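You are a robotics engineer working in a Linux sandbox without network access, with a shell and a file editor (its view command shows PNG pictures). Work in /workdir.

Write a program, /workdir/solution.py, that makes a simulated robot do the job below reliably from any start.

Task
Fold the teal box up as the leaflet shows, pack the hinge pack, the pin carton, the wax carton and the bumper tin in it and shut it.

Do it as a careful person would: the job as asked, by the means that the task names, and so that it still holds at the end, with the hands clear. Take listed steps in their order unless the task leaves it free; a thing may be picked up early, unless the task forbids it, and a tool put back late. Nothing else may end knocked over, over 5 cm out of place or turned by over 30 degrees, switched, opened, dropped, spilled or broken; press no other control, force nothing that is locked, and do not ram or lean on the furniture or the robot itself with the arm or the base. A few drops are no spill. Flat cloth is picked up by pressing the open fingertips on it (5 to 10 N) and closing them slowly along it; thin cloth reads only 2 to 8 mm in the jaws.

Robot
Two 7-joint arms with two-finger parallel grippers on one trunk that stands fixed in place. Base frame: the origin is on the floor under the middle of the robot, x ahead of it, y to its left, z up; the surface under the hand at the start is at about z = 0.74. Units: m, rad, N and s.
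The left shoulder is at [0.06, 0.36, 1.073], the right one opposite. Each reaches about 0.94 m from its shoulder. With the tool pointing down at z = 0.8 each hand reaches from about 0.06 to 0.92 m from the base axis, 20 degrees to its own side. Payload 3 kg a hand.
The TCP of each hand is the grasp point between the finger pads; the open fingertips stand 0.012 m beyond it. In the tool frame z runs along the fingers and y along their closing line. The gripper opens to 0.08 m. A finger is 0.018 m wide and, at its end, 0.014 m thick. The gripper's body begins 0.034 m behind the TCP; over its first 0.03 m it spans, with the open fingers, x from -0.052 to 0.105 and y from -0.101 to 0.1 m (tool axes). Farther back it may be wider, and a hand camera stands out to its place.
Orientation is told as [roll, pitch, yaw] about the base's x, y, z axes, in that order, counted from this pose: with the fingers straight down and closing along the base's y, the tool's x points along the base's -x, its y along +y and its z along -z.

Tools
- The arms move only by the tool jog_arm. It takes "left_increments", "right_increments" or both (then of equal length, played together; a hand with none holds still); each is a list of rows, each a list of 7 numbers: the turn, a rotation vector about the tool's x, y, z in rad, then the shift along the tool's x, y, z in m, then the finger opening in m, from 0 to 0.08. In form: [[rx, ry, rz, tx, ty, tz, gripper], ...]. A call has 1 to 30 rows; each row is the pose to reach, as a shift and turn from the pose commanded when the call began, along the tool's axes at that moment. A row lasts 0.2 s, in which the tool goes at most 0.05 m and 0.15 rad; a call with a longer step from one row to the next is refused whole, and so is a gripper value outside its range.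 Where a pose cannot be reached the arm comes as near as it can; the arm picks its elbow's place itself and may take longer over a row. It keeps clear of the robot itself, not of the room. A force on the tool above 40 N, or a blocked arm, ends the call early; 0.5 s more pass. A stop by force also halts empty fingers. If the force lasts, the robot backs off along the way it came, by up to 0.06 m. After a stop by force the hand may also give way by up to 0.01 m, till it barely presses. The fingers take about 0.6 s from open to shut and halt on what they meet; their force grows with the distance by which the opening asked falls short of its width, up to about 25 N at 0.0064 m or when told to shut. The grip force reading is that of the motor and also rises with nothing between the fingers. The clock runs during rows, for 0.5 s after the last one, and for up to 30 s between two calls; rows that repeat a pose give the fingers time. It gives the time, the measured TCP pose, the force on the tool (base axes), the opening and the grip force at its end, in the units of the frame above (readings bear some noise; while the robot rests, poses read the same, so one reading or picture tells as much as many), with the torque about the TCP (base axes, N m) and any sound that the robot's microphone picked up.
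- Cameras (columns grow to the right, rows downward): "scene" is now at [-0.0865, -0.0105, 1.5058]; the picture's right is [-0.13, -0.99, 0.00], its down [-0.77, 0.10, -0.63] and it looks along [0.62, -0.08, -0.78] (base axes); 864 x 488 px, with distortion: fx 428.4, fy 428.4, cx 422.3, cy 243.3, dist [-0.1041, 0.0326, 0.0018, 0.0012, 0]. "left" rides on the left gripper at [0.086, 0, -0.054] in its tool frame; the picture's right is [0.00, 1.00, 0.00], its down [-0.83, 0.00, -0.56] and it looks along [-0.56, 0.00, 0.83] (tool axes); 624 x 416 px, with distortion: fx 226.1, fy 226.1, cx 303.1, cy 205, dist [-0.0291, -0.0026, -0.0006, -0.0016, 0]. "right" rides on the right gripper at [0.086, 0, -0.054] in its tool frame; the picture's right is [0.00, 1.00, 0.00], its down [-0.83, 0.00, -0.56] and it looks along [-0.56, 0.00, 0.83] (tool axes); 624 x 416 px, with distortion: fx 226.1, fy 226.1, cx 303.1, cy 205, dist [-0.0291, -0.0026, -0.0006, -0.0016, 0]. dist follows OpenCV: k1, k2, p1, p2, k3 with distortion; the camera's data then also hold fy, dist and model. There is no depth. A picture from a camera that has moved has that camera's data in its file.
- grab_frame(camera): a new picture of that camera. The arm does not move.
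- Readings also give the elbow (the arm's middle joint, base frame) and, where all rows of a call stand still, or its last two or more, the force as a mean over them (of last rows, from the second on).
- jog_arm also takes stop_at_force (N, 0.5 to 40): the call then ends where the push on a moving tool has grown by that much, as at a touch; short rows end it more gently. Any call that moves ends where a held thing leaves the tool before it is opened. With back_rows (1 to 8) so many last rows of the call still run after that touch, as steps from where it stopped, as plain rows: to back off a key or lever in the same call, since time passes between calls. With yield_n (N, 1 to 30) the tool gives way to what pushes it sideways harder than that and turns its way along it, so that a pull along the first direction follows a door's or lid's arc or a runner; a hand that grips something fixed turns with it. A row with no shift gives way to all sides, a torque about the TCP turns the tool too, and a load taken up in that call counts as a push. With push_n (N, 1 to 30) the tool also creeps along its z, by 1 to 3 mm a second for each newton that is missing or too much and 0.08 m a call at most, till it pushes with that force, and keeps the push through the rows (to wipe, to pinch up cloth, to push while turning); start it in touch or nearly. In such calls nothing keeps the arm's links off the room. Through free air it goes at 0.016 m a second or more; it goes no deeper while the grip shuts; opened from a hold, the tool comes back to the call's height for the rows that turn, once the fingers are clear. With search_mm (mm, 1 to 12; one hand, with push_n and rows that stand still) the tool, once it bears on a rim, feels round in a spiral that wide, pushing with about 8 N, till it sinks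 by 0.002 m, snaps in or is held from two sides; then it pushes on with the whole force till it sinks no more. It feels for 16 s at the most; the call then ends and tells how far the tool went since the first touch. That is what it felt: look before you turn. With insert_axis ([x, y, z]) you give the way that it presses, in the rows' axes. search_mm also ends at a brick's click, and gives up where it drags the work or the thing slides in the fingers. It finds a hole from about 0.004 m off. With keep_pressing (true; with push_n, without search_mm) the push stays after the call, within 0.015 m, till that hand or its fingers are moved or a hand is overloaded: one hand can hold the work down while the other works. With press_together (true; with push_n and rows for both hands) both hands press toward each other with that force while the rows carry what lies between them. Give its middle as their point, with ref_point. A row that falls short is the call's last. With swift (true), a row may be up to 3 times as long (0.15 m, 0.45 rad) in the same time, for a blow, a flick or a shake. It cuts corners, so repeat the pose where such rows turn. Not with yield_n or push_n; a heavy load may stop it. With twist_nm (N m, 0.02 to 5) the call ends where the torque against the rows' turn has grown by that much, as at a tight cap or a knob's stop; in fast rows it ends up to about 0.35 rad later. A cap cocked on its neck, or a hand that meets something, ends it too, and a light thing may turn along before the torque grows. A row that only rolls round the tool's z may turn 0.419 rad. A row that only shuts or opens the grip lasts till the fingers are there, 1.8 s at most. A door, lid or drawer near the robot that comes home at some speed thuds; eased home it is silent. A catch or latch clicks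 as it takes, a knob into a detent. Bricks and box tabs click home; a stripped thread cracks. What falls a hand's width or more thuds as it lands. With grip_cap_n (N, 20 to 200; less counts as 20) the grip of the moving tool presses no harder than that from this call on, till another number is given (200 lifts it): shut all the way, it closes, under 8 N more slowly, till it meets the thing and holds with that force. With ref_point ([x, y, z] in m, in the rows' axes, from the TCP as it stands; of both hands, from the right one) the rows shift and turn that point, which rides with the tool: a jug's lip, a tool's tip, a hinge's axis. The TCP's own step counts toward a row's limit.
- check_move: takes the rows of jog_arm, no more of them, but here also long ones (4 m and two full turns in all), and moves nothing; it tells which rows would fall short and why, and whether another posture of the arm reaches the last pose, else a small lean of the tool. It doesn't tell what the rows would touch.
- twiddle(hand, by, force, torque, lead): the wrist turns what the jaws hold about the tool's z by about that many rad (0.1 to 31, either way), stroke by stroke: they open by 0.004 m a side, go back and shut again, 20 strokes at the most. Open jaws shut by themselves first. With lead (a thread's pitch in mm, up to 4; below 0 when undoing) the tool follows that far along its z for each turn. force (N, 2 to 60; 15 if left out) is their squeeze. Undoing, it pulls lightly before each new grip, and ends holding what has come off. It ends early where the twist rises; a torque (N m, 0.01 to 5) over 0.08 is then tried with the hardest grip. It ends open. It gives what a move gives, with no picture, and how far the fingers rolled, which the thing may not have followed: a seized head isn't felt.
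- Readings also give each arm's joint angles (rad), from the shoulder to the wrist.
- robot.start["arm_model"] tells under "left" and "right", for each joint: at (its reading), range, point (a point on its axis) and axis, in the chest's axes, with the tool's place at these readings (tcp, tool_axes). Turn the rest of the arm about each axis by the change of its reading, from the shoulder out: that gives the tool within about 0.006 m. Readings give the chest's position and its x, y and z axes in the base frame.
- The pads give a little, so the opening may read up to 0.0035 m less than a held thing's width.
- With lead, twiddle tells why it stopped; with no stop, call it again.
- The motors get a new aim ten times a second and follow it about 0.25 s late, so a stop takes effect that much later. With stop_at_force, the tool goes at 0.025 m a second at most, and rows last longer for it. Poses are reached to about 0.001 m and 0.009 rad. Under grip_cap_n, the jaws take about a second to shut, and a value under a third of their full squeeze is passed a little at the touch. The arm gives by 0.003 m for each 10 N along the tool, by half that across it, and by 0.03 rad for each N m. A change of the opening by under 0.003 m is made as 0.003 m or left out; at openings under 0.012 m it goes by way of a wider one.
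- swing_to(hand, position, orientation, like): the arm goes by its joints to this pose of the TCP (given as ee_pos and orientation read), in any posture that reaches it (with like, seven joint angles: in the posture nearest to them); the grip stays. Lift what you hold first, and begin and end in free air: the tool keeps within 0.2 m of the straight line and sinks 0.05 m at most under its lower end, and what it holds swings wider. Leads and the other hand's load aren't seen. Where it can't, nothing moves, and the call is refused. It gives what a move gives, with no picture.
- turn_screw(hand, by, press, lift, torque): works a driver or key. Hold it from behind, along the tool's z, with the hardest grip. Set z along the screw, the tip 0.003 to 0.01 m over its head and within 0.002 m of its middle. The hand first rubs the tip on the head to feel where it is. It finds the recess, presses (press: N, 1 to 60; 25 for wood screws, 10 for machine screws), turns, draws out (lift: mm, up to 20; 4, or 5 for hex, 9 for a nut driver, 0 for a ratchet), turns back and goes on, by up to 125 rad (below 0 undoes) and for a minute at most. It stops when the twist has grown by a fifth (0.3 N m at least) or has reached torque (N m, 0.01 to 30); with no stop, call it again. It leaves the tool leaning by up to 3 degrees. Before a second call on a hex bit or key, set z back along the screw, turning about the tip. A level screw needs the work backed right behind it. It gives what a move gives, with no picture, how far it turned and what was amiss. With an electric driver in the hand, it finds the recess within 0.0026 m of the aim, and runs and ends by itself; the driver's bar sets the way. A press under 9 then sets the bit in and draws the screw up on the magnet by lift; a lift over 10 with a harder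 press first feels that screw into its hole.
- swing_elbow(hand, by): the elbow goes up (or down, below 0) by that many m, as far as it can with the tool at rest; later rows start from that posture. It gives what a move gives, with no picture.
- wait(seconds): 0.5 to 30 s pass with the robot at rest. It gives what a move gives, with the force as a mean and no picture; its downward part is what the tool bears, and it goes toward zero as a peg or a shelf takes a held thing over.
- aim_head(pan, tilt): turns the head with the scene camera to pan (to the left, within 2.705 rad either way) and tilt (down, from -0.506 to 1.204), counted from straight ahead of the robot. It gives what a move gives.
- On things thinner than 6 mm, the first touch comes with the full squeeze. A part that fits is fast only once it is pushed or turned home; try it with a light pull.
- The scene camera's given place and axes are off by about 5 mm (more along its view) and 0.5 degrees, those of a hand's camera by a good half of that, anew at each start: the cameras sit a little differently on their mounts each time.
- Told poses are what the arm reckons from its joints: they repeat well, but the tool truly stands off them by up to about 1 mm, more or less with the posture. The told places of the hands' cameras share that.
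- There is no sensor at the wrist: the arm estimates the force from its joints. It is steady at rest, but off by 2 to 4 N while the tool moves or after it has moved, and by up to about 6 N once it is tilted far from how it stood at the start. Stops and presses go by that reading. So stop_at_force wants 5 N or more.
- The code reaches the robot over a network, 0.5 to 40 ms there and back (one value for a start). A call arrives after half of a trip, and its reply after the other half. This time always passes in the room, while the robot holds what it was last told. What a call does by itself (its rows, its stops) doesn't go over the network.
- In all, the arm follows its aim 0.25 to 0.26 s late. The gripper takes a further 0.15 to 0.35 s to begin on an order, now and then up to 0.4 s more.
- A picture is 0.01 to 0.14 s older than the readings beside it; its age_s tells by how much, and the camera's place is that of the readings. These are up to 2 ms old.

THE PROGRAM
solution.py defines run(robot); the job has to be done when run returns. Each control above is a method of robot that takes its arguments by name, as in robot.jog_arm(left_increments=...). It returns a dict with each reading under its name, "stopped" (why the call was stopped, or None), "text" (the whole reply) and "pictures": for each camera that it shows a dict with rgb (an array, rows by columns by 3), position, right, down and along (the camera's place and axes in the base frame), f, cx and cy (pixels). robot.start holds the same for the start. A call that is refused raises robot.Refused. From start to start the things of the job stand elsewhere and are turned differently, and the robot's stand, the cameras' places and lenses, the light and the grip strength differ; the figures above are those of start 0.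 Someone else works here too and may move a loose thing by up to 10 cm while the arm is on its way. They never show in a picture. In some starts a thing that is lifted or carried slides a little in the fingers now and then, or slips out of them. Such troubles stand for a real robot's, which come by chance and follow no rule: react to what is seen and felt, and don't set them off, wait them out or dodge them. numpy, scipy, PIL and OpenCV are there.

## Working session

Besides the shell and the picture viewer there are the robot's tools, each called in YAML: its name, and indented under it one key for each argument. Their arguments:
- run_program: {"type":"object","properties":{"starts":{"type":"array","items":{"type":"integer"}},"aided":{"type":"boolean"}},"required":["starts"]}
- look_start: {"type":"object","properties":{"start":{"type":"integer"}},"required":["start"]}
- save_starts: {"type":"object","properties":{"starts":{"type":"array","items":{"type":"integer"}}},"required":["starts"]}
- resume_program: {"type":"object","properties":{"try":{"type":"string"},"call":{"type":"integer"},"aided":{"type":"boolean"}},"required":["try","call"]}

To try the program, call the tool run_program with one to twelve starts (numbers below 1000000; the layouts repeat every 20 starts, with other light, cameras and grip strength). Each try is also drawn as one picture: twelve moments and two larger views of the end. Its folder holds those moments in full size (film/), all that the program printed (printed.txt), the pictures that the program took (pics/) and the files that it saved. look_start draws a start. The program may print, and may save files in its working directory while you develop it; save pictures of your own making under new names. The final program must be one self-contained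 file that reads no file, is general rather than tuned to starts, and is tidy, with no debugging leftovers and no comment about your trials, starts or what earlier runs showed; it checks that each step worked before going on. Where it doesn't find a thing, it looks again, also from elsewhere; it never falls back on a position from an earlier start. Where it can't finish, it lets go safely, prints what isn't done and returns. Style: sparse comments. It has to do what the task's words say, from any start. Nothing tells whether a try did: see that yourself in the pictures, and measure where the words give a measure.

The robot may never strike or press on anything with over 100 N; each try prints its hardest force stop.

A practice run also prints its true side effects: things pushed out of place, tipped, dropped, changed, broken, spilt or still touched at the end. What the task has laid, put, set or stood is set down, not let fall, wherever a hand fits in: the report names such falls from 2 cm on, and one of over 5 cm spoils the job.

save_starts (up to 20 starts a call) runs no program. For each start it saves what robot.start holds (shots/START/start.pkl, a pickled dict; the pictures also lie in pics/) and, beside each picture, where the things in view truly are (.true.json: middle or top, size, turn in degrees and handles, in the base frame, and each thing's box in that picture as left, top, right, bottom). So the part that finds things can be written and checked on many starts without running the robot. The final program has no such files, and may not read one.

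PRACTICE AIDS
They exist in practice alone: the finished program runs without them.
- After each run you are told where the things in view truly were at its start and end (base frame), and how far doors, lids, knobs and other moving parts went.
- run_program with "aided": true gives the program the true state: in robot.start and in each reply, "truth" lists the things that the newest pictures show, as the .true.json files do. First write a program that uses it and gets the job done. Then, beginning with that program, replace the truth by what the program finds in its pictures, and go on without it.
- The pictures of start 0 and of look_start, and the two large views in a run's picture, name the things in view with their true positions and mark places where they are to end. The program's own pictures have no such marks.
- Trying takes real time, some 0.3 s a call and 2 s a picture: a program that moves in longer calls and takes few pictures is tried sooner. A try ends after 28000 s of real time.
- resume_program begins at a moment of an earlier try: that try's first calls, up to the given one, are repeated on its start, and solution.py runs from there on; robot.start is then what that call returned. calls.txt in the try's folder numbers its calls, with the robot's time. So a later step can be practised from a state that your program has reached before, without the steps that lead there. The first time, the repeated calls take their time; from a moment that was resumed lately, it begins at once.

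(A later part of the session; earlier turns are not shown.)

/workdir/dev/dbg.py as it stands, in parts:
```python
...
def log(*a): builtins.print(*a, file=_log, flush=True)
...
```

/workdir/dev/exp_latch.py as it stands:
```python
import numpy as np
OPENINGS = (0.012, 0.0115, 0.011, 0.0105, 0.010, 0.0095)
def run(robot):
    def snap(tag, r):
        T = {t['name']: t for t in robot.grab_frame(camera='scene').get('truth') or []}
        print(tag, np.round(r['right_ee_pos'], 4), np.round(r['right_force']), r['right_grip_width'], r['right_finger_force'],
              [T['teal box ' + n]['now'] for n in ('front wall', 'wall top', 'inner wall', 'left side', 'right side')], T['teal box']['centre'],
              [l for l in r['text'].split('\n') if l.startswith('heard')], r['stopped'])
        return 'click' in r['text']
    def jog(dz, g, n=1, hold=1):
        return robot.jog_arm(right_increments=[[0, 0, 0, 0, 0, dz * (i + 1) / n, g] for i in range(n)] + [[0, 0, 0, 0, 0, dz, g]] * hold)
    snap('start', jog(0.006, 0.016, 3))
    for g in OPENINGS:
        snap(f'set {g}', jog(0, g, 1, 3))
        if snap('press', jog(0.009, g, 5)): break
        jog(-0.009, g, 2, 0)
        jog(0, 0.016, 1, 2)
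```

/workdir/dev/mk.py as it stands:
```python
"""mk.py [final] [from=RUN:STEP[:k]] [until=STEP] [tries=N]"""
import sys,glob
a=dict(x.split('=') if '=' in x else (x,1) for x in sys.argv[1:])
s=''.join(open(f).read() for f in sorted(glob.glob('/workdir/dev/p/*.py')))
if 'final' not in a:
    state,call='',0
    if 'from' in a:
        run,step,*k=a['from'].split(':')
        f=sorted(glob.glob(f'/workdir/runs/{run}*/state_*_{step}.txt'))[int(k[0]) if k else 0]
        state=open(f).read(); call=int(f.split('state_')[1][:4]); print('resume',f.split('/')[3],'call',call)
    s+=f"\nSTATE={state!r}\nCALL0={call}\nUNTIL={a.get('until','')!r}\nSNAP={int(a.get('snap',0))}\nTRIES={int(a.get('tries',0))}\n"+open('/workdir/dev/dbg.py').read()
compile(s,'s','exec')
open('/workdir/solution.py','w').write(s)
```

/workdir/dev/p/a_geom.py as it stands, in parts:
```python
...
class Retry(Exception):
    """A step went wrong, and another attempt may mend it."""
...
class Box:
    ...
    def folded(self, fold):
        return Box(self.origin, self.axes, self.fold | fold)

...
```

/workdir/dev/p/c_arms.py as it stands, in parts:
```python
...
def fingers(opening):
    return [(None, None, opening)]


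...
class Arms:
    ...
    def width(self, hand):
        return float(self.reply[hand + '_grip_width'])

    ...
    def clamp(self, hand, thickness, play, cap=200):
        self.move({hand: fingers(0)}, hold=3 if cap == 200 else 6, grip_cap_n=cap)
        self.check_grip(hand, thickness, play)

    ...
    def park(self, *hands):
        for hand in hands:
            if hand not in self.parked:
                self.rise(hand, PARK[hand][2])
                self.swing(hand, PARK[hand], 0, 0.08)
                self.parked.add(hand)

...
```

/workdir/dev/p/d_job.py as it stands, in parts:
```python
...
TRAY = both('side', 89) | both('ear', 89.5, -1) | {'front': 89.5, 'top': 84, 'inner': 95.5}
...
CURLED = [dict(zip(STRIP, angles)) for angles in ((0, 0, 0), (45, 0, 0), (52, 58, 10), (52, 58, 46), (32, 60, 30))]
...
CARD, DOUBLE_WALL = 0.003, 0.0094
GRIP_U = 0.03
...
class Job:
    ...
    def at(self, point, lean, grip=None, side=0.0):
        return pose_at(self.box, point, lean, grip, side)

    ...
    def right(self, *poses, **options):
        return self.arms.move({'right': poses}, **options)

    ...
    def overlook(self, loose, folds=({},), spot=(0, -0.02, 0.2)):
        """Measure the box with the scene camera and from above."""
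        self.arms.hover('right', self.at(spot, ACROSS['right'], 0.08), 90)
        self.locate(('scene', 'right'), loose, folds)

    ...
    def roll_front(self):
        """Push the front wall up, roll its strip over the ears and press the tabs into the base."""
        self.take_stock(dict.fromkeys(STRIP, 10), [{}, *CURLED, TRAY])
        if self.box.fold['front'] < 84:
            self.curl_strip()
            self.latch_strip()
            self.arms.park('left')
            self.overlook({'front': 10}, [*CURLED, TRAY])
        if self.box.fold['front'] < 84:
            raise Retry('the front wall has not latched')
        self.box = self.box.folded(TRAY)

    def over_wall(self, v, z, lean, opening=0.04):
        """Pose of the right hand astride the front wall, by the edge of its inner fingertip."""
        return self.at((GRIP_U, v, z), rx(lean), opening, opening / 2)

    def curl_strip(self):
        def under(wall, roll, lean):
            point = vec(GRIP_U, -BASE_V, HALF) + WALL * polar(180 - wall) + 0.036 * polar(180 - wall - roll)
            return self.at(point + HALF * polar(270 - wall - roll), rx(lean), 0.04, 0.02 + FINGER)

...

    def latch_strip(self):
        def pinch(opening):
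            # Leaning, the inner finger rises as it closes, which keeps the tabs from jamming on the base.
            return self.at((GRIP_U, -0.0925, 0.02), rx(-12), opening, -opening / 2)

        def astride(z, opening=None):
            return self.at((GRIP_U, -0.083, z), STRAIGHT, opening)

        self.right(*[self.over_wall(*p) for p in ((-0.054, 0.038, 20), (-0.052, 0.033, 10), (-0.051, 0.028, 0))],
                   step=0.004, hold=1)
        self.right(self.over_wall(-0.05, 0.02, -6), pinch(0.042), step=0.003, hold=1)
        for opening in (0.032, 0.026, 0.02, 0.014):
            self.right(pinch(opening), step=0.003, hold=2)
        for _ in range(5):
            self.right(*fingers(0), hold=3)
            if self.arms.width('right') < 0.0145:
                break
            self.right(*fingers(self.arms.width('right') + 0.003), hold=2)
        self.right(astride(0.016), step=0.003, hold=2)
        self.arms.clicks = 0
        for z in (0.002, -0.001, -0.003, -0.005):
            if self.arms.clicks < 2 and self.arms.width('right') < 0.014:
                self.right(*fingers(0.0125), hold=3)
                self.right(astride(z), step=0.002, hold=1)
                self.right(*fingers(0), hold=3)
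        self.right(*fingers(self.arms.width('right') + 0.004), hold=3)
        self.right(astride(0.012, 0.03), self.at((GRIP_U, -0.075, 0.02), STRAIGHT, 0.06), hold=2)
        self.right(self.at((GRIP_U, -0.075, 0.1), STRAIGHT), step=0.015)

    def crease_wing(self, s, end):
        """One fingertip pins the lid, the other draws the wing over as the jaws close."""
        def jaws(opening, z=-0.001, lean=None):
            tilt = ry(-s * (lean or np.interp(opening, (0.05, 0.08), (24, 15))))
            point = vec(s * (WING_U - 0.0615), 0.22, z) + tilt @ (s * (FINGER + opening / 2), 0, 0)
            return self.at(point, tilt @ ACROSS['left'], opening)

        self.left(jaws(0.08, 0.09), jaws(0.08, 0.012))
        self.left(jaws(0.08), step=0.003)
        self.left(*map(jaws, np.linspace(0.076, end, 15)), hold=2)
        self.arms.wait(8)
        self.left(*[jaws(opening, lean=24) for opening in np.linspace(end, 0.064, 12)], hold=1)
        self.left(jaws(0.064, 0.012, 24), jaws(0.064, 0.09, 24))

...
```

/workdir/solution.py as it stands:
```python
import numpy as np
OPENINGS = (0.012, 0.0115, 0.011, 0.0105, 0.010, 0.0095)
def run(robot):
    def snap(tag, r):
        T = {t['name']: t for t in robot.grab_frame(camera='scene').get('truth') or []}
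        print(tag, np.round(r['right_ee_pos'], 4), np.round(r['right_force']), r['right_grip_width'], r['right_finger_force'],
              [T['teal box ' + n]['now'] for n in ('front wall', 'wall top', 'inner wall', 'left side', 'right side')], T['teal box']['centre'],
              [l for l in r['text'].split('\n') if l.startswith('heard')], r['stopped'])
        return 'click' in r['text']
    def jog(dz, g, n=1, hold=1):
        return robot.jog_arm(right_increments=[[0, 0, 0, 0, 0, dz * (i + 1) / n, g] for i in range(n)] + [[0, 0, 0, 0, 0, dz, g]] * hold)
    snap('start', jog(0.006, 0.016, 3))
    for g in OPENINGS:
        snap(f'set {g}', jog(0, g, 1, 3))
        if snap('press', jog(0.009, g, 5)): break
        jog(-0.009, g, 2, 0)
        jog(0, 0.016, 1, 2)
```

resume_program:
  try: "066_start2"
  call: 355
  aided: true

```text
start 2: the program ran to its end; ended at 675 s after 38 calls; force stops 0; side effects: none; picture: runs/067_start2/film.png
truly, at the start (base frame, m): teal box middle [0.515, -0.149, 0.742], turned -34.0 degrees; hinge pack middle [0.75, -0.004, 0.753], turned 51.0 degrees; teal box inside top [0.516, -0.147, 0.743], turned -34.0 degrees; pin carton middle [0.7, -0.116, 0.753], turned -9.0 degrees; wax carton middle [0.638, 0.136, 0.752], turned 163.0 degrees; bumper tin middle [0.739, 0.179, 0.75], turned 10.0 degrees; leaflet middle [0.54, 0.344, 0.873], turned 0.0 degrees; teal box left lid wing middle [0.544, 0.096, 0.741], turned to 0.0 degrees (shut 90.0, open 0.0); teal box lid middle [0.635, 0.032, 0.741], turned to -0.0 degrees (shut 90.0, open 0.0); teal box lid flap middle [0.691, 0.117, 0.741], turned to 0.0 degrees (shut 90.0, open 0.0); teal box left back ear middle [0.475, 0.01, 0.741], turned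 to 0.0 degrees (shut 90.0, open 0.0); teal box back wall middle [0.576, -0.056, 0.742], turned to -0.0 degrees (shut 90.0, open 0.0); teal box right front ear middle [0.553, -0.309, 0.741], turned to 0.0 degrees (shut 90.0, open 0.0); teal box right side middle [0.616, -0.216, 0.741], turned to -0.0 degrees (shut 90.0, open 0.0); teal box right lid wing middle [0.729, -0.027, 0.741], turned to -0.0 degrees (shut 90.0, open 0.0); teal box left side middle [0.414, -0.082, 0.741], turned to -0.0 degrees (shut 90.0, open 0.0)
truly, at the end (base frame, m): teal box middle [0.453, -0.207, 0.742], turned 1.0 degrees; hinge pack middle [0.796, -0.15, 0.75], turned 90.0 degrees; teal box inside top [0.453, -0.205, 0.743], turned 1.0 degrees; pin carton middle [0.797, -0.257, 0.75], turned -90.0 degrees; wax carton middle [0.713, -0.233, 0.749], turned 91.0 degrees; bumper tin middle [0.739, 0.179, 0.75], turned 10.0 degrees; teal box front wall middle [0.454, -0.293, 0.766], turned to 89.8 degrees (shut 90.0, open 0.0); teal box inner wall middle [0.454, -0.286, 0.769], turned to 108.7 degrees (shut 90.0, open 0.0); teal box right front ear middle [0.522, -0.289, 0.767], turned to 89.6 degrees (shut 90.0, open 0.0); teal box wall top middle [0.454, -0.29, 0.792], turned to 69.6 degrees (shut 90.0, open 0.0); teal box left front ear middle [0.386, -0.291, 0.767], turned to 89.6 degrees (shut 90.0, open 0.0); teal box right side middle [0.55, -0.205, 0.766], turned to 88.3 degrees (shut 90.0, open 0.0); teal box left side middle [0.356, -0.208, 0.766], turned to 88.3 degrees (shut 90.0, open 0.0); teal box right back ear middle [0.522, -0.121, 0.767], turned to 86.3 degrees (shut 90.0, open 0.0); teal box left back ear middle [0.382, -0.123, 0.767], turned to 87.3 degrees (shut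 90.0, open 0.0); teal box back wall middle [0.452, -0.095, 0.742], turned to -0.0 degrees (shut 90.0, open 0.0)
truly, parts that move: teal box left lid wing turns from 90 (shut) to 0 (open) degrees: 0 at the start, 0 to 0.1 on the way, 0.1 at the end; teal box lid turns from 90 (shut) to 0 (open) degrees: -0 at the start, -0 to -0 on the way, -0 at the end; teal box lid flap turns from 90 (shut) to 0 (open) degrees: 0 at the start, 0 to 0.1 on the way, 0.1 at the end; teal box left back ear turns from 90 (shut) to 0 (open) degrees: 0 at the start, 0 to 87.4 on the way, 87.3 at the end; teal box back wall turns from 90 (shut) to 0 (open) degrees: -0 at the start, -1 to 0.7 on the way, -0 at the end; teal box right front ear turns from 90 (shut) to 0 (open) degrees: 0 at the start, 0 to 90.9 on the way, 89.6 at the end; teal box right side turns from 90 (shut) to 0 (open) degrees: -0 at the start, -0 to 89.9 on the way, 88.3 at the end; teal box right lid wing turns from 90 (shut) to 0 (open) degrees: -0 at the start, -0 to 0.3 on the way, 0.3 at the end
start [ 0.4869 -0.29    0.7615] [-0.  0. -2.] 0.0163 0.1 [89.8, 69.8, 108.5, 88.4, 88.4] [0.454, -0.207, 0.742] [] None
set 0.012 [ 0.4869 -0.29    0.7615] [ 0.  0. -2.] 0.0122 0.0 [89.8, 69.8, 108.5, 88.4, 88.4] [0.454, -0.207, 0.742] [] None
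press [ 0.4875 -0.2895  0.7594] [-3. -0. 14.] 0.0122 0.0 [89.8, 69.9, 108.3, 88.3, 88.3] [0.455, -0.207, 0.741] [] None
set 0.0115 [ 0.4866 -0.2897  0.7618] [ 0. -0. -1.] 0.0115 0.0 [89.7, 69.9, 108.3, 88.3, 88.3] [0.455, -0.207, 0.742] [] None
press [ 0.4872 -0.2892  0.7594] [-6. -3. 16.] 0.0115 0.6 [89.7, 70.0, 108.1, 88.3, 88.3] [0.455, -0.207, 0.742] [] None
set 0.011 [ 0.487  -0.29    0.7615] [ 2. -1. -2.] 0.0115 0.1 [89.8, 69.8, 108.3, 88.3, 88.3] [0.455, -0.207, 0.742] [] None
press [ 0.4876 -0.2895  0.7594] [-1. -4. 14.] 0.0115 1.2 [89.8, 70.1, 107.9, 88.3, 88.3] [0.455, -0.207, 0.741] [] None
set 0.0105 [ 0.4865 -0.2896  0.7623] [ 1.  1. -2.] 0.0107 1.6 [89.8, 69.7, 108.1, 88.3, 88.3] [0.455, -0.206, 0.742] [] None
press [ 0.4871 -0.289   0.7593] [-4. -0. 16.] 0.0111 2.6 [89.8, 69.9, 108.0, 88.3, 88.3] [0.455, -0.206, 0.742] [] None
set 0.01 [ 0.4867 -0.2903  0.7615] [ 0.  0. -2.] 0.0107 2.4 [89.8, 69.8, 108.0, 88.3, 88.3] [0.454, -0.207, 0.742] [] None
press [ 0.4875 -0.2899  0.7595] [-3. -4. 13.] 0.0111 3.5 [89.8, 69.8, 107.9, 88.3, 88.3] [0.455, -0.207, 0.741] [] None
set 0.0095 [ 0.4864 -0.2899  0.7621] [-2. -2. -2.] 0.0092 9.0 [89.9, 71.3, 108.8, 88.4, 88.4] [0.454, -0.206, 0.742] [] stopped in row 2 (right hand): the held thing left the tool; the commanded pose is now the measured one
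press [ 0.4873 -0.2899  0.7595] [-4.  0. 15.] 0.0107 5.6 [89.8, 69.7, 108.7, 88.3, 88.3] [0.454, -0.207, 0.743] [] None
```

```bash
cd /workdir; sed -i 's/^OPENINGS = .*/OPENINGS = (0.0092, 0.0088, 0.0084, 0.008, 0.007, 0.006)/; s/snap(f.set {g}., jog(0, g, 1, 3))/snap(f"set {g}", jog(0, g, 1, 3)); snap("again", jog(0, g, 1, 3))/' dev/exp_latch.py; cp dev/exp_latch.py solution.py
```

```text
(no output)
```

resume_program:
  try: "066_start2"
  call: 355
  aided: true

```text
start 2: the program ran to its end; ended at 654 s after 16 calls; force stops 0; side effects: spares front is still touched; spares inner is still touched; picture: runs/068_start2/film.png
truly, at the start (base frame, m): teal box middle [0.515, -0.149, 0.742], turned -34.0 degrees; hinge pack middle [0.75, -0.004, 0.753], turned 51.0 degrees; teal box inside top [0.516, -0.147, 0.743], turned -34.0 degrees; pin carton middle [0.7, -0.116, 0.753], turned -9.0 degrees; wax carton middle [0.638, 0.136, 0.752], turned 163.0 degrees; bumper tin middle [0.739, 0.179, 0.75], turned 10.0 degrees; leaflet middle [0.54, 0.344, 0.873], turned 0.0 degrees; teal box left lid wing middle [0.544, 0.096, 0.741], turned to 0.0 degrees (shut 90.0, open 0.0); teal box lid middle [0.635, 0.032, 0.741], turned to -0.0 degrees (shut 90.0, open 0.0); teal box lid flap middle [0.691, 0.117, 0.741], turned to 0.0 degrees (shut 90.0, open 0.0); teal box left back ear middle [0.475, 0.01, 0.741], turned to 0.0 degrees (shut 90.0, open 0.0); teal box back wall middle [0.576, -0.056, 0.742], turned to -0.0 degrees (shut 90.0, open 0.0); teal box right front ear middle [0.553, -0.309, 0.741], turned to 0.0 degrees (shut 90.0, open 0.0); teal box right side middle [0.616, -0.216, 0.741], turned to -0.0 degrees (shut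 90.0, open 0.0); teal box right lid wing middle [0.729, -0.027, 0.741], turned to -0.0 degrees (shut 90.0, open 0.0); teal box left side middle [0.414, -0.082, 0.741], turned to -0.0 degrees (shut 90.0, open 0.0)
truly, at the end (base frame, m): teal box middle [0.453, -0.206, 0.742], turned 1.0 degrees; hinge pack middle [0.796, -0.15, 0.75], turned 90.0 degrees; teal box inside top [0.453, -0.204, 0.743], turned 1.0 degrees; pin carton middle [0.797, -0.257, 0.75], turned -90.0 degrees; wax carton middle [0.713, -0.233, 0.749], turned 91.0 degrees; bumper tin middle [0.739, 0.179, 0.75], turned 10.0 degrees; teal box front wall middle [0.454, -0.293, 0.766], turned to 89.9 degrees (shut 90.0, open 0.0); teal box inner wall middle [0.454, -0.286, 0.768], turned to 100.4 degrees (shut 90.0, open 0.0); teal box wall top middle [0.454, -0.289, 0.791], turned to 80.1 degrees (shut 90.0, open 0.0); teal box left front ear middle [0.387, -0.29, 0.767], turned to 89.6 degrees (shut 90.0, open 0.0); teal box right side middle [0.55, -0.205, 0.766], turned to 88.8 degrees (shut 90.0, open 0.0); teal box left side middle [0.356, -0.207, 0.766], turned to 88.8 degrees (shut 90.0, open 0.0); teal box right back ear middle [0.522, -0.12, 0.767], turned to 86.3 degrees (shut 90.0, open 0.0); teal box left back ear middle [0.383, -0.122, 0.767], turned to 87.2 degrees (shut 90.0, open 0.0); teal box back wall middle [0.452, -0.095, 0.742], turned to -0.0 degrees (shut 90.0, open 0.0); teal box lid flap middle [0.449, 0.113, 0.742], turned to 0.1 degrees (shut 90.0, open 0.0)
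truly, parts that move: teal box left lid wing turns from 90 (shut) to 0 (open) degrees: 0 at the start, 0 to 0 on the way, 0 at the end; teal box lid turns from 90 (shut) to 0 (open) degrees: -0 at the start, -0.1 to 0.3 on the way, 0 at the end; teal box lid flap turns from 90 (shut) to 0 (open) degrees: 0 at the start, 0 to 0.1 on the way, 0.1 at the end; teal box left back ear turns from 90 (shut) to 0 (open) degrees: 0 at the start, 0 to 87.3 on the way, 87.2 at the end; teal box back wall turns from 90 (shut) to 0 (open) degrees: -0 at the start, -0.1 to 0.3 on the way, -0 at the end; teal box right front ear turns from 90 (shut) to 0 (open) degrees: 0 at the start, 0 to 0 on the way, 0 at the end; teal box right side turns from 90 (shut) to 0 (open) degrees: -0 at the start, -0 to 88.8 on the way, 88.8 at the end; teal box right lid wing turns from 90 (shut) to 0 (open) degrees: -0 at the start, -0 to -0 on the way, -0 at the end
start [ 0.4869 -0.29    0.7615] [-0.  0. -2.] 0.0163 0.1 [89.8, 69.8, 108.5, 88.4, 88.4] [0.454, -0.207, 0.742] [] None
set 0.0092 [ 0.4869 -0.29    0.7616] [ 0.  0. -2.] 0.0104 4.6 [89.8, 69.5, 108.8, 88.4, 88.4] [0.454, -0.207, 0.742] [] None
again [ 0.4869 -0.29    0.7616] [ 0.  0. -2.] 0.0104 4.8 [89.8, 69.5, 108.8, 88.4, 88.4] [0.454, -0.207, 0.742] [] None
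press [ 0.4875 -0.2899  0.7594] [-3. -2. 15.] 0.0104 4.9 [89.8, 69.6, 108.8, 88.3, 88.3] [0.454, -0.207, 0.742] [] None
set 0.0088 [ 0.4863 -0.2898  0.7625] [-1. -2. -2.] 0.0092 12.2 [89.9, 71.3, 108.8, 88.4, 88.4] [0.453, -0.206, 0.742] [] None
again [ 0.4863 -0.2898  0.7625] [-0. -2. -3.] 0.0092 11.8 [89.9, 71.4, 108.7, 88.4, 88.4] [0.453, -0.206, 0.742] [] None
press [ 0.4872 -0.2897  0.7587] [-4. -3. 10.] 0.0092 12.7 [89.9, 80.1, 100.4, 88.8, 88.8] [0.453, -0.206, 0.742] ['heard: click, click'] None
```

```bash
cd /workdir; python - <<'EOF'
p='dev/p/d_job.py'
s=open(p).read()
old=s[s.index("        if self.box.fold['front'] < 84:\n            self.curl_strip()"):s.index("    def over_wall")]
new='''        if self.box.fold['front'] < 84:
            self.arms.clicks = 0
            self.curl_strip()
            self.close_strip()
        else:
            self.right(self.astride(0.2, 0.03), self.astride(0.07))
        self.press_tabs()
        self.arms.park('left')
        self.overlook({'front': 10}, [*CURLED, TRAY])
        if self.box.fold['front'] < 84 or self.arms.clicks < 2:
            raise Retry('the front wall has not latched')
        self.box = self.box.folded(TRAY)

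    def astride(self, z, opening=None):
        return self.at((GRIP_U, -0.083, z), STRAIGHT, opening)

'''
s=s.replace(old,new)
old=s[s.index("    def latch_strip"):s.index("    def crease_wing")]
new='''    def close_strip(self):
        def pinch(opening):
            # Leaning, the inner finger rises as it closes, which keeps the tabs from jamming on the base.
            return self.at((GRIP_U, -0.0925, 0.02), rx(-12), opening, -opening / 2)

        self.right(*[self.over_wall(*p) for p in ((-0.054, 0.038, 20), (-0.052, 0.033, 10), (-0.051, 0.028, 0))],
                   step=0.004, hold=1)
        self.right(self.over_wall(-0.05, 0.02, -6), pinch(0.042), step=0.003, hold=1)
        for opening in (0.032, 0.026, 0.02, 0.014):
            self.right(pinch(opening), step=0.003, hold=2)

    def press_tabs(self):
        """The jaws keep the tabs over their slots, loosely enough to slide, while the palm presses on the wall."""
        self.right(self.astride(0.018), step=0.003)
        for _ in range(5):
            self.right(*fingers(0), hold=3)
            if self.arms.width('right') < 0.0145:
                break
            self.right(*fingers(self.arms.width('right') + 0.003), hold=2)
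        self.right(self.astride(0.011), step=0.003)
        self.arms.clamp('right', DOUBLE_WALL, 0.003)
        thickness = min(self.arms.width('right'), DOUBLE_WALL)
        for squeeze, z in ((0.0004, 0.001), (0.0007, -0.001), (0.0012, -0.003), (0.002, -0.004)):
            if self.arms.clicks < 2:
                self.right(*fingers(0.013), self.astride(0.011), hold=2)
                self.right(*fingers(thickness - squeeze), hold=4)
                self.right(self.astride(z), step=0.002, hold=1)
        self.right(*fingers(0.013), hold=3)
        self.right(self.astride(0.001), step=0.002, hold=2)
        self.right(self.astride(0.012, 0.03), self.at((GRIP_U, -0.075, 0.02), STRAIGHT, 0.06), hold=2)
        self.right(self.at((GRIP_U, -0.075, 0.1), STRAIGHT), step=0.015)

'''
s=s.replace(old,new)
open(p,'w').write(s)
EOF
python dev/mk.py from=062_start2:roll_front:1 until=roll_front snap=1
```

```text
resume 062_start2 call 279
```

```bash
cd /workdir; python - <<'EOF'
p='dev/p/d_job.py'
s=open(p).read()
old=s[s.index("        for squeeze, z in ((0.0004"):s.index("        self.right(self.astride(0.001), step=0.002, hold=2)")]
new='''        self.right(*fingers(0.013), hold=3)
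        for squeeze, z in ((0.0004, 0.001), (0.0007, -0.001), (0.0012, -0.003), (0.002, -0.004)):
            if self.arms.clicks < 2:
                self.right(self.astride(0.011))
                self.right(*fingers(thickness - squeeze), hold=4)
                self.right(self.astride(z), step=0.002, hold=1)
                self.right(*fingers(0.013), hold=3)
'''
s=s.replace(old,new)
open(p,'w').write(s)
EOF
python dev/mk.py from=062_start2:roll_front:1 until=roll_front snap=1
cat > dev/l.sh <<'EOF'
#!/bin/bash
# l.sh RUN N : last N log lines without joints
sed -E 's/ q=\[[^]]*\]//g' /workdir/runs/$1*/log.txt | tail -${2:-40} | cut -c1-${3:-170}
EOF
chmod +x dev/l.sh
```

```text
resume 062_start2 call 279
```

resume_program:
  try: "062_start2"
  call: 279
  aided: true

```text
start 2: the program ran to its end; ended at 665 s after 105 calls; force stops 0; side effects: none; picture: runs/069_start2/film.png
truly, at the start (base frame, m): teal box middle [0.515, -0.149, 0.742], turned -34.0 degrees; hinge pack middle [0.75, -0.004, 0.753], turned 51.0 degrees; teal box inside top [0.516, -0.147, 0.743], turned -34.0 degrees; pin carton middle [0.7, -0.116, 0.753], turned -9.0 degrees; wax carton middle [0.638, 0.136, 0.752], turned 163.0 degrees; bumper tin middle [0.739, 0.179, 0.75], turned 10.0 degrees; leaflet middle [0.54, 0.344, 0.873], turned 0.0 degrees; teal box left lid wing middle [0.544, 0.096, 0.741], turned to 0.0 degrees (shut 90.0, open 0.0); teal box lid middle [0.635, 0.032, 0.741], turned to -0.0 degrees (shut 90.0, open 0.0); teal box lid flap middle [0.691, 0.117, 0.741], turned to 0.0 degrees (shut 90.0, open 0.0); teal box left back ear middle [0.475, 0.01, 0.741], turned to 0.0 degrees (shut 90.0, open 0.0); teal box back wall middle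 [0.576, -0.056, 0.742], turned to -0.0 degrees (shut 90.0, open 0.0); teal box right front ear middle [0.553, -0.309, 0.741], turned to 0.0 degrees (shut 90.0, open 0.0); teal box right side middle [0.616, -0.216, 0.741], turned to -0.0 degrees (shut 90.0, open 0.0); teal box right lid wing middle [0.729, -0.027, 0.741], turned to -0.0 degrees (shut 90.0, open 0.0); teal box left side middle [0.414, -0.082, 0.741], turned to -0.0 degrees (shut 90.0, open 0.0)
truly, at the end (base frame, m): teal box middle [0.454, -0.207, 0.742], turned 1.0 degrees; hinge pack middle [0.796, -0.15, 0.75], turned 90.0 degrees; teal box inside top [0.454, -0.205, 0.743], turned 1.0 degrees; pin carton middle [0.797, -0.257, 0.75], turned -90.0 degrees; wax carton middle [0.713, -0.233, 0.749], turned 91.0 degrees; bumper tin middle [0.739, 0.179, 0.75], turned 10.0 degrees; teal box wall top middle [0.455, -0.291, 0.791], turned to 80.9 degrees (shut 90.0, open 0.0); teal box inner wall middle [0.455, -0.287, 0.767], turned to 98.2 degrees (shut 90.0, open 0.0); teal box front wall middle [0.455, -0.294, 0.766], turned to 89.5 degrees (shut 90.0, open 0.0); teal box right front ear middle [0.523, -0.29, 0.767], turned to 89.6 degrees (shut 90.0, open 0.0); teal box left front ear middle [0.387, -0.291, 0.767], turned to 89.6 degrees (shut 90.0, open 0.0); teal box right side middle [0.551, -0.206, 0.766], turned to 88.8 degrees (shut 90.0, open 0.0); teal box left side middle [0.357, -0.208, 0.766], turned to 88.8 degrees (shut 90.0, open 0.0); teal box right back ear middle [0.523, -0.122, 0.767], turned to 87.0 degrees (shut 90.0, open 0.0); teal box left back ear middle [0.384, -0.123, 0.767], turned to 87.2 degrees (shut 90.0, open 0.0); teal box back wall middle [0.453, -0.096, 0.741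], turned to -0.0 degrees (shut 90.0, open 0.0)
truly, parts that move: teal box left lid wing turns from 90 (shut) to 0 (open) degrees: 0 at the start, 0 to 0.1 on the way, 0.1 at the end; teal box lid turns from 90 (shut) to 0 (open) degrees: -0 at the start, -0 to -0 on the way, -0 at the end; teal box lid flap turns from 90 (shut) to 0 (open) degrees: 0 at the start, 0 to 0.1 on the way, 0.1 at the end; teal box left back ear turns from 90 (shut) to 0 (open) degrees: 0 at the start, 0 to 87.4 on the way, 87.2 at the end; teal box back wall turns from 90 (shut) to 0 (open) degrees: -0 at the start, -0.2 to 0.3 on the way, -0 at the end; teal box right front ear turns from 90 (shut) to 0 (open) degrees: 0 at the start, 0 to 90 on the way, 89.6 at the end; teal box right side turns from 90 (shut) to 0 (open) degrees: -0 at the start, -0 to 90.1 on the way, 88.8 at the end; teal box right lid wing turns from 90 (shut) to 0 (open) degrees: -0 at the start, -0 to 0.3 on the way, 0.3 at the end
The box is folded, packed and shut.
```

```bash
cd /workdir; dev/l.sh 069 46 130
```

```text
     true [0.455, -0.207, 0.742] 0 front=88 top=80 inner=77 s-=88 s+=88 e--=90 e+-=90
#341 t=631 jog R p=[ 0.486 -0.285  0.769] F=[ 2.  0. -2.] g=0.0255/2  
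     true [0.455, -0.207, 0.742] 0 front=89 top=85 inner=79 s-=89 s+=89 e--=90 e+-=90
#343 t=633 jog R p=[ 0.486 -0.288  0.77 ] F=[-0.  1. -1.] g=0.0215/6  
     true [0.454, -0.208, 0.742] 0 front=89 top=78 inner=89 s-=88 s+=88 e--=90 e+-=90
#345 t=635 jog R p=[ 0.486 -0.291  0.771] F=[-0. -1. -1.] g=0.0122/19 STOP stopped in row 3 (right hand): the held thing left the 
     true [0.454, -0.208, 0.742] 0 front=90 top=71 inner=109 s-=88 s+=88 e--=90 e+-=90
#347 t=636 jog R p=[ 0.486 -0.291  0.771] F=[-1. -1. -2.] g=0.0122/20  
     true [0.455, -0.208, 0.742] 0 front=90 top=72 inner=108 s-=88 s+=88 e--=90 e+-=90
#349 t=637 jog R p=[ 0.486 -0.291  0.77 ] F=[ 0. -0. -2.] g=0.0141/0  
     true [0.454, -0.208, 0.742] 0 front=90 top=70 inner=108 s-=88 s+=88 e--=90 e+-=90
#351 t=639 jog R p=[ 0.486 -0.291  0.77 ] F=[-1.  3. -0.] g=0.0092/26  
     true [0.454, -0.207, 0.742] 0 front=90 top=71 inner=109 s-=88 s+=88 e--=90 e+-=90
#353 t=640 jog R p=[ 0.486 -0.291  0.77 ] F=[-7. -0. 18.] g=0.0092/26  
     true [0.454, -0.207, 0.742] 0 front=90 top=71 inner=109 s-=88 s+=88 e--=90 e+-=90
#355 t=642 jog R p=[ 0.486 -0.291  0.77 ] F=[-6. -0. 18.] g=0.0092/26  
     true [0.454, -0.207, 0.742] 0 front=90 top=72 inner=108 s-=88 s+=88 e--=90 e+-=90
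#357 t=643 jog R p=[ 0.487 -0.291  0.77 ] F=[ 0.  0. -1.] g=0.0133/0  
     true [0.454, -0.207, 0.742] 0 front=90 top=70 inner=108 s-=88 s+=88 e--=90 e+-=90
#359 t=644 jog R p=[ 0.487 -0.291  0.77 ] F=[ 0.  0. -1.] g=0.0133/0  
     true [0.454, -0.207, 0.742] 0 front=90 top=70 inner=108 s-=88 s+=88 e--=90 e+-=90
#361 t=646 jog R p=[ 0.487 -0.291  0.77 ] F=[ 0.  0. -1.] g=0.0104/4  
     true [0.454, -0.207, 0.742] 0 front=90 top=70 inner=109 s-=88 s+=88 e--=90 e+-=90
#363 t=648 jog R p=[ 0.487 -0.291  0.758] F=[-3. -2. 10.] g=0.0092/16  ['heard: click, click']
     true [0.454, -0.207, 0.742] 0 front=90 top=81 inner=100 s-=89 s+=89 e--=90 e+-=90
#365 t=650 jog R p=[ 0.487 -0.291  0.758] F=[-1. -0. -2.] g=0.0133/0  
     true [0.454, -0.207, 0.742] 0 front=90 top=81 inner=98 s-=89 s+=89 e--=90 e+-=90
#367 t=651 jog R p=[ 0.487 -0.291  0.758] F=[-1. -0. -2.] g=0.0133/0  
     true [0.454, -0.207, 0.742] 0 front=90 top=81 inner=98 s-=89 s+=89 e--=90 e+-=90
#369 t=652 jog R p=[ 0.486 -0.283  0.772] F=[ 1. -1. -2.] g=0.0599/0  
     true [0.454, -0.207, 0.742] 0 front=90 top=81 inner=98 s-=89 s+=89 e--=90 e+-=90
#371 t=654 jog R p=[ 0.486 -0.283  0.852] F=[0. 0. 0.] g=0.0599/0  
     true [0.454, -0.207, 0.742] 0 front=90 top=81 inner=98 s-=89 s+=89 e--=90 e+-=90
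#373 t=655 jog L p=[0.483 0.092 1.121] F=[1. 0. 1.] g=0.0400/0  
     true [0.454, -0.207, 0.742] 0 front=90 top=81 inner=98 s-=89 s+=89 e--=90 e+-=90
#375 t=658 swi L p=[0.42 0.3  1.12] F=[ 1. -0. -0.] g=0.0400/0  
#376 t=659 jog L p=[0.42 0.3  1.12] F=[ 1. -0. -0.] g=0.0799/0  
     true [0.454, -0.207, 0.742] 0 front=90 top=81 inner=98 s-=89 s+=89 e--=90 e+-=90
#378 t=661 jog R p=[ 0.486 -0.283  1.061] F=[ 0. -0. -2.] g=0.0599/0  
     true [0.454, -0.207, 0.742] 0 front=90 top=81 inner=98 s-=89 s+=89 e--=90 e+-=90
#380 t=664 swi R p=[ 0.456 -0.228  1.07 ] F=[-1. -1. -1.] g=0.0599/0  
#381 t=665 jog R p=[ 0.456 -0.229  0.952] F=[ 2.  2. -1.] g=0.0799/0  
     true [0.454, -0.207, 0.742] 0 front=90 top=81 inner=98 s-=89 s+=89 e--=90 e+-=90
== locate #384 est [ 0.4538 -0.2067  0.74  ] yaw 0.2 found 0.79 err [-0.  0. -1.] dyaw -0.8 tilt 0 e-+=89/87 e++=89/87
!! The box is folded, packed and shut.
end t 664.6 cpu 2.817043727
```

```bash
cd /workdir; python - <<'EOF'
p='dev/p/d_job.py'
s=open(p).read()
old=s[s.index("        self.right(self.astride(0.018), step=0.003)"):s.index("        self.right(self.astride(0.012, 0.03), self.at((GRIP_U, -0.075, 0.02)")]
new='''        self.right(self.astride(0.018), step=0.003)
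        for _ in range(5):
            self.right(*fingers(0), hold=3)
            width = self.arms.width('right')
            self.right(*fingers(width + 0.004), hold=3)
            if width < 0.0115:
                break
        if abs(width - DOUBLE_WALL) > 0.005:
            raise Retry('the inner wall does not come home')
        for squeeze, z in ((0.0006, 0.001), (0.001, -0.001), (0.0015, -0.003), (0.0025, -0.004)):
            if self.arms.clicks < 2:
                self.right(self.astride(0.011), step=0.004)
                self.right(*fingers(min(width, DOUBLE_WALL) - squeeze), hold=4)
                self.right(self.astride(z), step=0.002, hold=1)
                self.right(*fingers(0.013), hold=3)
        self.right(self.astride(0.008), self.astride(0.001), step=0.003, hold=2)
'''
s=s.replace(old,new)
open(p,'w').write(s)
EOF
python dev/mk.py
```

```text
(no output)
```

run_program:
  starts: [15,2,4,7]
  aided: true

```text
start 15: the program ran to its end; ended at 973 s after 508 calls; force stops 0; side effects: none; picture: runs/070_start15/film.png
truly, at the start (base frame, m): teal box middle [0.45, -0.235, 0.741], turned -25.0 degrees; hinge pack middle [0.747, -0.236, 0.75], turned 163.0 degrees; teal box inside top [0.45, -0.233, 0.743], turned -25.0 degrees; pin carton middle [0.626, -0.297, 0.75], turned 97.0 degrees; wax carton middle [0.75, -0.068, 0.749], turned 27.0 degrees; bumper tin middle [0.651, -0.136, 0.752], turned 127.0 degrees; teal box right front ear middle [0.511, -0.388, 0.741], turned to -0.0 degrees (shut 90.0, open 0.0); teal box inner wall middle [0.378, -0.385, 0.741], turned to -0.0 degrees (shut 90.0, open 0.0); leaflet middle [0.511, 0.208, 0.873], turned 1.0 degrees; teal box wall top middle [0.39, -0.36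, 0.741], turned to -0.0 degrees (shut 90.0, open 0.0); teal box front wall middle [0.402, -0.335, 0.741], turned to -0.0 degrees (shut 90.0, open 0.0); teal box right side middle [0.559, -0.287, 0.741], turned to 0.0 degrees (shut 90.0, open 0.0); teal box left lid wing middle [0.444, 0.012, 0.741], turned to 0.0 degrees (shut 90.0, open 0.0); teal box left back ear middle [0.388, -0.083, 0.741], turned to 0.0 degrees (shut 90.0, open 0.0); teal box lid middle [0.543, -0.038, 0.741], turned to 0.0 degrees (shut 90.0, open 0.0); teal box lid flap middle [0.587, 0.053, 0.741], turned to -0.0 degrees (shut 90.0, open 0.0)
truly, at the end (base frame, m): teal box middle [0.459, -0.322, 0.741], turned 1.0 degrees; hinge pack middle [0.492, -0.281, 0.753], turned 91.0 degrees; teal box inside top [0.459, -0.32, 0.743], turned 1.0 degrees; pin carton middle [0.494, -0.357, 0.753], turned 91.0 degrees; wax carton middle [0.419, -0.29, 0.752], turned 91.0 degrees; bumper tin middle [0.423, -0.364, 0.753], turned 128.0 degrees; teal box wall top middle [0.46, -0.405, 0.791], turned to 82.6 degrees (shut 90.0, open 0.0); leaflet middle [0.511, 0.208, 0.873], turned 1.0 degrees; teal box left front ear middle [0.392, -0.406, 0.766], turned to 89.6 degrees (shut 90.0, open 0.0); teal box front wall middle [0.46, -0.409, 0.766], turned to 89.5 degrees (shut 90.0, open 0.0); teal box inner wall middle [0.459, -0.402, 0.767], turned to 96.5 degrees (shut 90.0, open 0.0); teal box lid flap middle [0.459, -0.397, 0.767], turned to 86.1 degrees (shut 90.0, open 0.0); teal box right front ear middle [0.527, -0.405, 0.766], turned to 89.6 degrees (shut 90.0, open 0.0); teal box lid middle [0.458, -0.315, 0.789], turned to 93.6 degrees (shut 90.0, open 0.0); teal box left lid wing middle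 [0.366, -0.319, 0.77], turned to 88.6 degrees (shut 90.0, open 0.0); teal box left side middle [0.362, -0.323, 0.766], turned to 89.4 degrees (shut 90.0, open 0.0)
truly, parts that move: teal box right front ear turns from 90 (shut) to 0 (open) degrees: -0 at the start, -2.1 to 134.9 on the way, 89.6 at the end; teal box inner wall turns from 90 (shut) to 0 (open) degrees: -0 at the start, -11.9 to 110.2 on the way, 96.5 at the end; teal box wall top turns from 90 (shut) to 0 (open) degrees: -0 at the start, -11.6 to 98.4 on the way, 82.6 at the end; teal box front wall turns from 90 (shut) to 0 (open) degrees: -0 at the start, -9.1 to 91.1 on the way, 89.5 at the end; teal box right side turns from 90 (shut) to 0 (open) degrees: 0 at the start, -0.2 to 135.9 on the way, 88.9 at the end; teal box left lid wing turns from 90 (shut) to 0 (open) degrees: 0 at the start, 0 to 149.7 on the way, 88.6 at the end; teal box left back ear turns from 90 (shut) to 0 (open) degrees: 0 at the start, -1.8 to 148.9 on the way, 89.4 at the end; teal box lid turns from 90 (shut) to 0 (open) degrees: 0 at the start, -1.6 to 93.6 on the way, 93.6 at the end
Trouble in the step "fold the wings, the flap and the back wall": the right jaws read 0.0000 m instead of 0.0094 m
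The box is folded, packed and shut.

start 2: the program ran to its end; ended at 937 s after 493 calls; force stops 0; side effects: none; picture: runs/070_start2/film.png
truly, at the start (base frame, m): teal box middle [0.515, -0.149, 0.742], turned -34.0 degrees; hinge pack middle [0.75, -0.004, 0.753], turned 51.0 degrees; teal box inside top [0.516, -0.147, 0.743], turned -34.0 degrees; pin carton middle [0.7, -0.116, 0.753], turned -9.0 degrees; wax carton middle [0.638, 0.136, 0.752], turned 163.0 degrees; bumper tin middle [0.739, 0.179, 0.75], turned 10.0 degrees; leaflet middle [0.54, 0.344, 0.873], turned 0.0 degrees; teal box left lid wing middle [0.544, 0.096, 0.741], turned to 0.0 degrees (shut 90.0, open 0.0); teal box lid middle [0.635, 0.032, 0.741], turned to -0.0 degrees (shut 90.0, open 0.0); teal box lid flap middle [0.691, 0.117, 0.741], turned to 0.0 degrees (shut 90.0, open 0.0); teal box left back ear middle [0.475, 0.01, 0.741], turned to 0.0 degrees (shut 90.0, open 0.0); teal box back wall middle [0.576, -0.056, 0.742], turned to -0.0 degrees (shut 90.0, open 0.0); teal box right front ear middle [0.553, -0.309, 0.741], turned to 0.0 degrees (shut 90.0, open 0.0); teal box right side middle [0.616, -0.216, 0.741], turned to -0.0 degrees (shut 90.0, open 0.0); teal box right lid wing middle [0.729, -0.027, 0.741], turned to -0.0 degrees (shut 90.0, open 0.0); teal box left side middle [0.414, -0.082, 0.741], turned to -0.0 degrees (shut 90.0, open 0.0)
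truly, at the end (base frame, m): teal box middle [0.458, -0.236, 0.741], turned 0.0 degrees; hinge pack middle [0.491, -0.19, 0.753], turned 90.0 degrees; teal box inside top [0.458, -0.234, 0.743], turned 0.0 degrees; pin carton middle [0.495, -0.271, 0.753], turned -90.0 degrees; wax carton middle [0.42, -0.208, 0.752], turned 91.0 degrees; bumper tin middle [0.425, -0.276, 0.753], turned 11.0 degrees; leaflet middle [0.54, 0.344, 0.873], turned 0.0 degrees; teal box wall top middle [0.459, -0.319, 0.791], turned to 84.4 degrees (shut 90.0, open 0.0); teal box front wall middle [0.459, -0.323, 0.766], turned to 89.4 degrees (shut 90.0, open 0.0); teal box inner wall middle [0.459, -0.316, 0.767], turned to 94.7 degrees (shut 90.0, open 0.0); teal box lid flap middle [0.459, -0.311, 0.767], turned to 86.1 degrees (shut 90.0, open 0.0); teal box lid middle [0.458, -0.229, 0.789], turned to 93.6 degrees (shut 90.0, open 0.0); teal box left lid wing middle [0.367, -0.232, 0.77], turned to 92.2 degrees (shut 90.0, open 0.0); teal box left side middle [0.362, -0.237, 0.766], turned to 89.4 degrees (shut 90.0, open 0.0); teal box right side middle [0.555, -0.235, 0.766], turned to 89.4 degrees (shut 90.0, open 0.0)
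truly, parts that move: teal box left lid wing turns from 90 (shut) to 0 (open) degrees: 0 at the start, 0 to 156 on the way, 92.2 at the end; teal box lid turns from 90 (shut) to 0 (open) degrees: -0 at the start, -1.6 to 93.6 on the way, 93.6 at the end; teal box lid flap turns from 90 (shut) to 0 (open) degrees: 0 at the start, 0 to 109.1 on the way, 86.1 at the end; teal box left back ear turns from 90 (shut) to 0 (open) degrees: 0 at the start, -3.2 to 147.7 on the way, 89.4 at the end; teal box back wall turns from 90 (shut) to 0 (open) degrees: -0 at the start, -2.8 to 90.5 on the way, 87.5 at the end; teal box right front ear turns from 90 (shut) to 0 (open) degrees: 0 at the start, -1.5 to 135.1 on the way, 89.6 at the end; teal box right side turns from 90 (shut) to 0 (open) degrees: -0 at the start, -0.1 to 135.5 on the way, 89.4 at the end; teal box right lid wing turns from 90 (shut) to 0 (open) degrees: -0 at the start, -0.3 to 150.2 on the way, 88.9 at the end
The box is folded, packed and shut.

start 4: the program ran to its end; ended at 975 s after 513 calls; force stops 0; side effects: none; picture: runs/070_start4/film.png
truly, at the start (base frame, m): teal box middle [0.506, -0.316, 0.742], turned -13.0 degrees; hinge pack middle [0.612, -0.137, 0.753], turned 154.0 degrees; teal box inside top [0.506, -0.314, 0.743], turned -13.0 degrees; pin carton middle [0.709, -0.141, 0.752], turned 125.0 degrees; wax carton middle [0.709, 0.007, 0.749], turned 167.0 degrees; bumper tin middle [0.667, 0.09, 0.75], turned -23.0 degrees; shop rag middle [0.476, 0.652, 0.883], its own corners [[0.579, 0.585, 0.883], [0.573, 0.723, 0.883], [0.377, 0.715, 0.883], [0.383, 0.578, 0.885]], 100% lying open; teal box right front ear middle [0.599, -0.452, 0.741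], turned to -0.0 degrees (shut 90.0, open 0.0); teal box front wall middle [0.481, -0.424, 0.742], turned to -0.0 degrees (shut 90.0, open 0.0); teal box right side middle [0.624, -0.343, 0.741], turned to 0.0 degrees (shut 90.0, open 0.0); teal box wall top middle [0.475, -0.451, 0.742], turned to -0.0 degrees (shut 90.0, open 0.0); teal box inner wall middle [0.468, -0.478, 0.741], turned to -0.0 degrees (shut 90.0, open 0.0); teal box right back ear middle [0.648, -0.235, 0.742], turned to 0.0 degrees (shut 90.0, open 0.0); teal box left front ear middle [0.363, -0.398, 0.742], turned to -0.0 degrees (shut 90.0, open 0.0); teal box back wall middle [0.531, -0.207, 0.741], turned to -0.0 degrees (shut 90.0, open 0.0); teal box left side middle [0.388, -0.289, 0.742], turned to -0.0 degrees (shut 90.0, open 0.0)
truly, at the end (base frame, m): teal box middle [0.457, -0.289, 0.741], turned 1.0 degrees; hinge pack middle [0.491, -0.249, 0.753], turned 91.0 degrees; teal box inside top [0.457, -0.287, 0.743], turned 1.0 degrees; pin carton middle [0.494, -0.323, 0.753], turned 91.0 degrees; wax carton middle [0.419, -0.263, 0.752], turned 91.0 degrees; bumper tin middle [0.424, -0.331, 0.753], turned -22.0 degrees; leaflet middle [0.497, 0.252, 0.873], turned 0.0 degrees; teal box wall top middle [0.458, -0.372, 0.791], turned to 84.0 degrees (shut 90.0, open 0.0); teal box front wall middle [0.458, -0.375, 0.766], turned to 89.4 degrees (shut 90.0, open 0.0); teal box left front ear middle [0.391, -0.373, 0.766], turned to 89.6 degrees (shut 90.0, open 0.0); teal box inner wall middle [0.458, -0.368, 0.767], turned to 95.1 degrees (shut 90.0, open 0.0); teal box lid flap middle [0.458, -0.364, 0.766], turned to 85.9 degrees (shut 90.0, open 0.0); teal box right front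 ear middle [0.526, -0.371, 0.766], turned to 89.6 degrees (shut 90.0, open 0.0); teal box lid middle [0.457, -0.282, 0.788], turned to 93.9 degrees (shut 90.0, open 0.0); teal box left lid wing middle [0.365, -0.285, 0.769], turned to 89.9 degrees (shut 90.0, open 0.0); teal box left side middle [0.361, -0.29, 0.766], turned to 89.5 degrees (shut 90.0, open 0.0)
truly, parts that move: teal box right front ear turns from 90 (shut) to 0 (open) degrees: -0 at the start, -2.6 to 135.2 on the way, 89.6 at the end; teal box front wall turns from 90 (shut) to 0 (open) degrees: -0 at the start, -9.2 to 91.3 on the way, 89.4 at the end; teal box right side turns from 90 (shut) to 0 (open) degrees: 0 at the start, 0 to 136.3 on the way, 89.5 at the end; teal box wall top turns from 90 (shut) to 0 (open) degrees: -0 at the start, -11.7 to 97.9 on the way, 84 at the end; teal box inner wall turns from 90 (shut) to 0 (open) degrees: -0 at the start, -12 to 108.5 on the way, 95.1 at the end; teal box right back ear turns from 90 (shut) to 0 (open) degrees: 0 at the start, -2.7 to 148.4 on the way, 89.4 at the end; teal box left front ear turns from 90 (shut) to 0 (open) degrees: -0 at the start, -7.8 to 135.6 on the way, 89.6 at the end; teal box back wall turns from 90 (shut) to 0 (open) degrees: -0 at the start, -2.8 to 90.5 on the way, 87.2 at the end
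Clearing the table: the pin carton lies otherwise than planned for
Clearing the table: the pin carton lies otherwise than planned for
The box is folded, packed and shut.

start 7: the program ran to its end; ended at 1039 s after 539 calls; force stops 0; side effects: none; picture: runs/070_start7/film.png
truly, at the start (base frame, m): teal box middle [0.534, -0.147, 0.741], turned 35.0 degrees; hinge pack middle [0.788, -0.14, 0.75], turned 114.0 degrees; teal box inside top [0.533, -0.146, 0.743], turned 35.0 degrees; pin carton middle [0.761, 0.092, 0.75], turned 79.0 degrees; wax carton middle [0.726, -0.046, 0.749], turned 139.0 degrees; bumper tin middle [0.605, 0.125, 0.75], turned 99.0 degrees; teal box left side middle [0.434, -0.216, 0.741], turned to 0.0 degrees (shut 90.0, open 0.0); leaflet middle [0.561, 0.3, 0.873], turned 2.0 degrees; teal box left front ear middle [0.499, -0.308, 0.741], turned to -0.0 degrees (shut 90.0, open 0.0); teal box left back ear middle [0.371, -0.125, 0.741], turned to 0.0 degrees (shut 90.0, open 0.0); teal box front wall middle [0.597, -0.238, 0.741], turned to -0.0 degrees (shut 90.0, open 0.0); teal box wall top middle [0.613, -0.261, 0.741], turned to -0.0 degrees (shut 90.0, open 0.0); teal box inner wall middle [0.629, -0.284, 0.741], turned to -0.0 degrees (shut 90.0, open 0.0); teal box back wall middle [0.47, -0.056, 0.741], turned to -0.0 degrees (shut 90.0, open 0.0); teal box right side middle [0.633, -0.078, 0.741], turned to 0.0 degrees (shut 90.0, open 0.0); teal box left lid wing middle [0.316, -0.03, 0.741], turned to 0.0 degrees (shut 90.0, open 0.0)
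truly, at the end (base frame, m): teal box middle [0.444, -0.244, 0.741], turned 4.0 degrees; hinge pack middle [0.474, -0.197, 0.753], turned 94.0 degrees; teal box inside top [0.444, -0.242, 0.743], turned 4.0 degrees; pin carton middle [0.483, -0.278, 0.753], turned -86.0 degrees; wax carton middle [0.403, -0.215, 0.752], turned 94.0 degrees; bumper tin middle [0.414, -0.289, 0.753], turned 106.0 degrees; leaflet middle [0.561, 0.3, 0.873], turned 2.0 degrees; teal box wall top middle [0.45, -0.327, 0.791], turned to 84.0 degrees (shut 90.0, open 0.0); teal box front wall middle [0.45, -0.33, 0.766], turned to 89.4 degrees (shut 90.0, open 0.0); teal box inner wall middle [0.45, -0.323, 0.767], turned to 95.2 degrees (shut 90.0, open 0.0); teal box lid flap middle [0.449, -0.319, 0.767], turned to 86.1 degrees (shut 90.0, open 0.0); teal box lid middle [0.443, -0.237, 0.789], turned to 93.7 degrees (shut 90.0, open 0.0); teal box left lid wing middle [0.352, -0.246, 0.77], turned to 90.8 degrees (shut 90.0, open 0.0); teal box left side middle [0.347, -0.251, 0.766], turned to 89.4 degrees (shut 90.0, open 0.0); teal box right lid wing middle [0.536, -0.233, 0.77], turned to 88.0 degrees (shut 90.0, open 0.0); teal box right side middle [0.54, -0.237, 0.766], turned to 90.5 degrees (shut 90.0, open 0.0)
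truly, parts that move: teal box left side turns from 90 (shut) to 0 (open) degrees: 0 at the start, -0.2 to 135.4 on the way, 89.4 at the end; teal box left front ear turns from 90 (shut) to 0 (open) degrees: -0 at the start, -3.5 to 135.7 on the way, 89.6 at the end; teal box left back ear turns from 90 (shut) to 0 (open) degrees: 0 at the start, -1.4 to 148.5 on the way, 89.5 at the end; teal box front wall turns from 90 (shut) to 0 (open) degrees: -0 at the start, -9.2 to 91.1 on the way, 89.4 at the end; teal box wall top turns from 90 (shut) to 0 (open) degrees: -0 at the start, -11.6 to 98.2 on the way, 84 at the end; teal box inner wall turns from 90 (shut) to 0 (open) degrees: -0 at the start, -12 to 109.5 on the way, 95.2 at the end; teal box back wall turns from 90 (shut) to 0 (open) degrees: -0 at the start, -2.6 to 90.5 on the way, 87.5 at the end; teal box right side turns from 90 (shut) to 0 (open) degrees: 0 at the start, -0.1 to 137.1 on the way, 90.5 at the end
Trouble in the step "pack the things": stopped in row 23 (left hand): the held thing left the tool; the commanded pose is now the measured one
Trouble in the step "pack the things": a finger met something beside the pin carton
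Trouble in the step "pack the things": a finger met something beside the pin carton
The box is folded, packed and shut.
```

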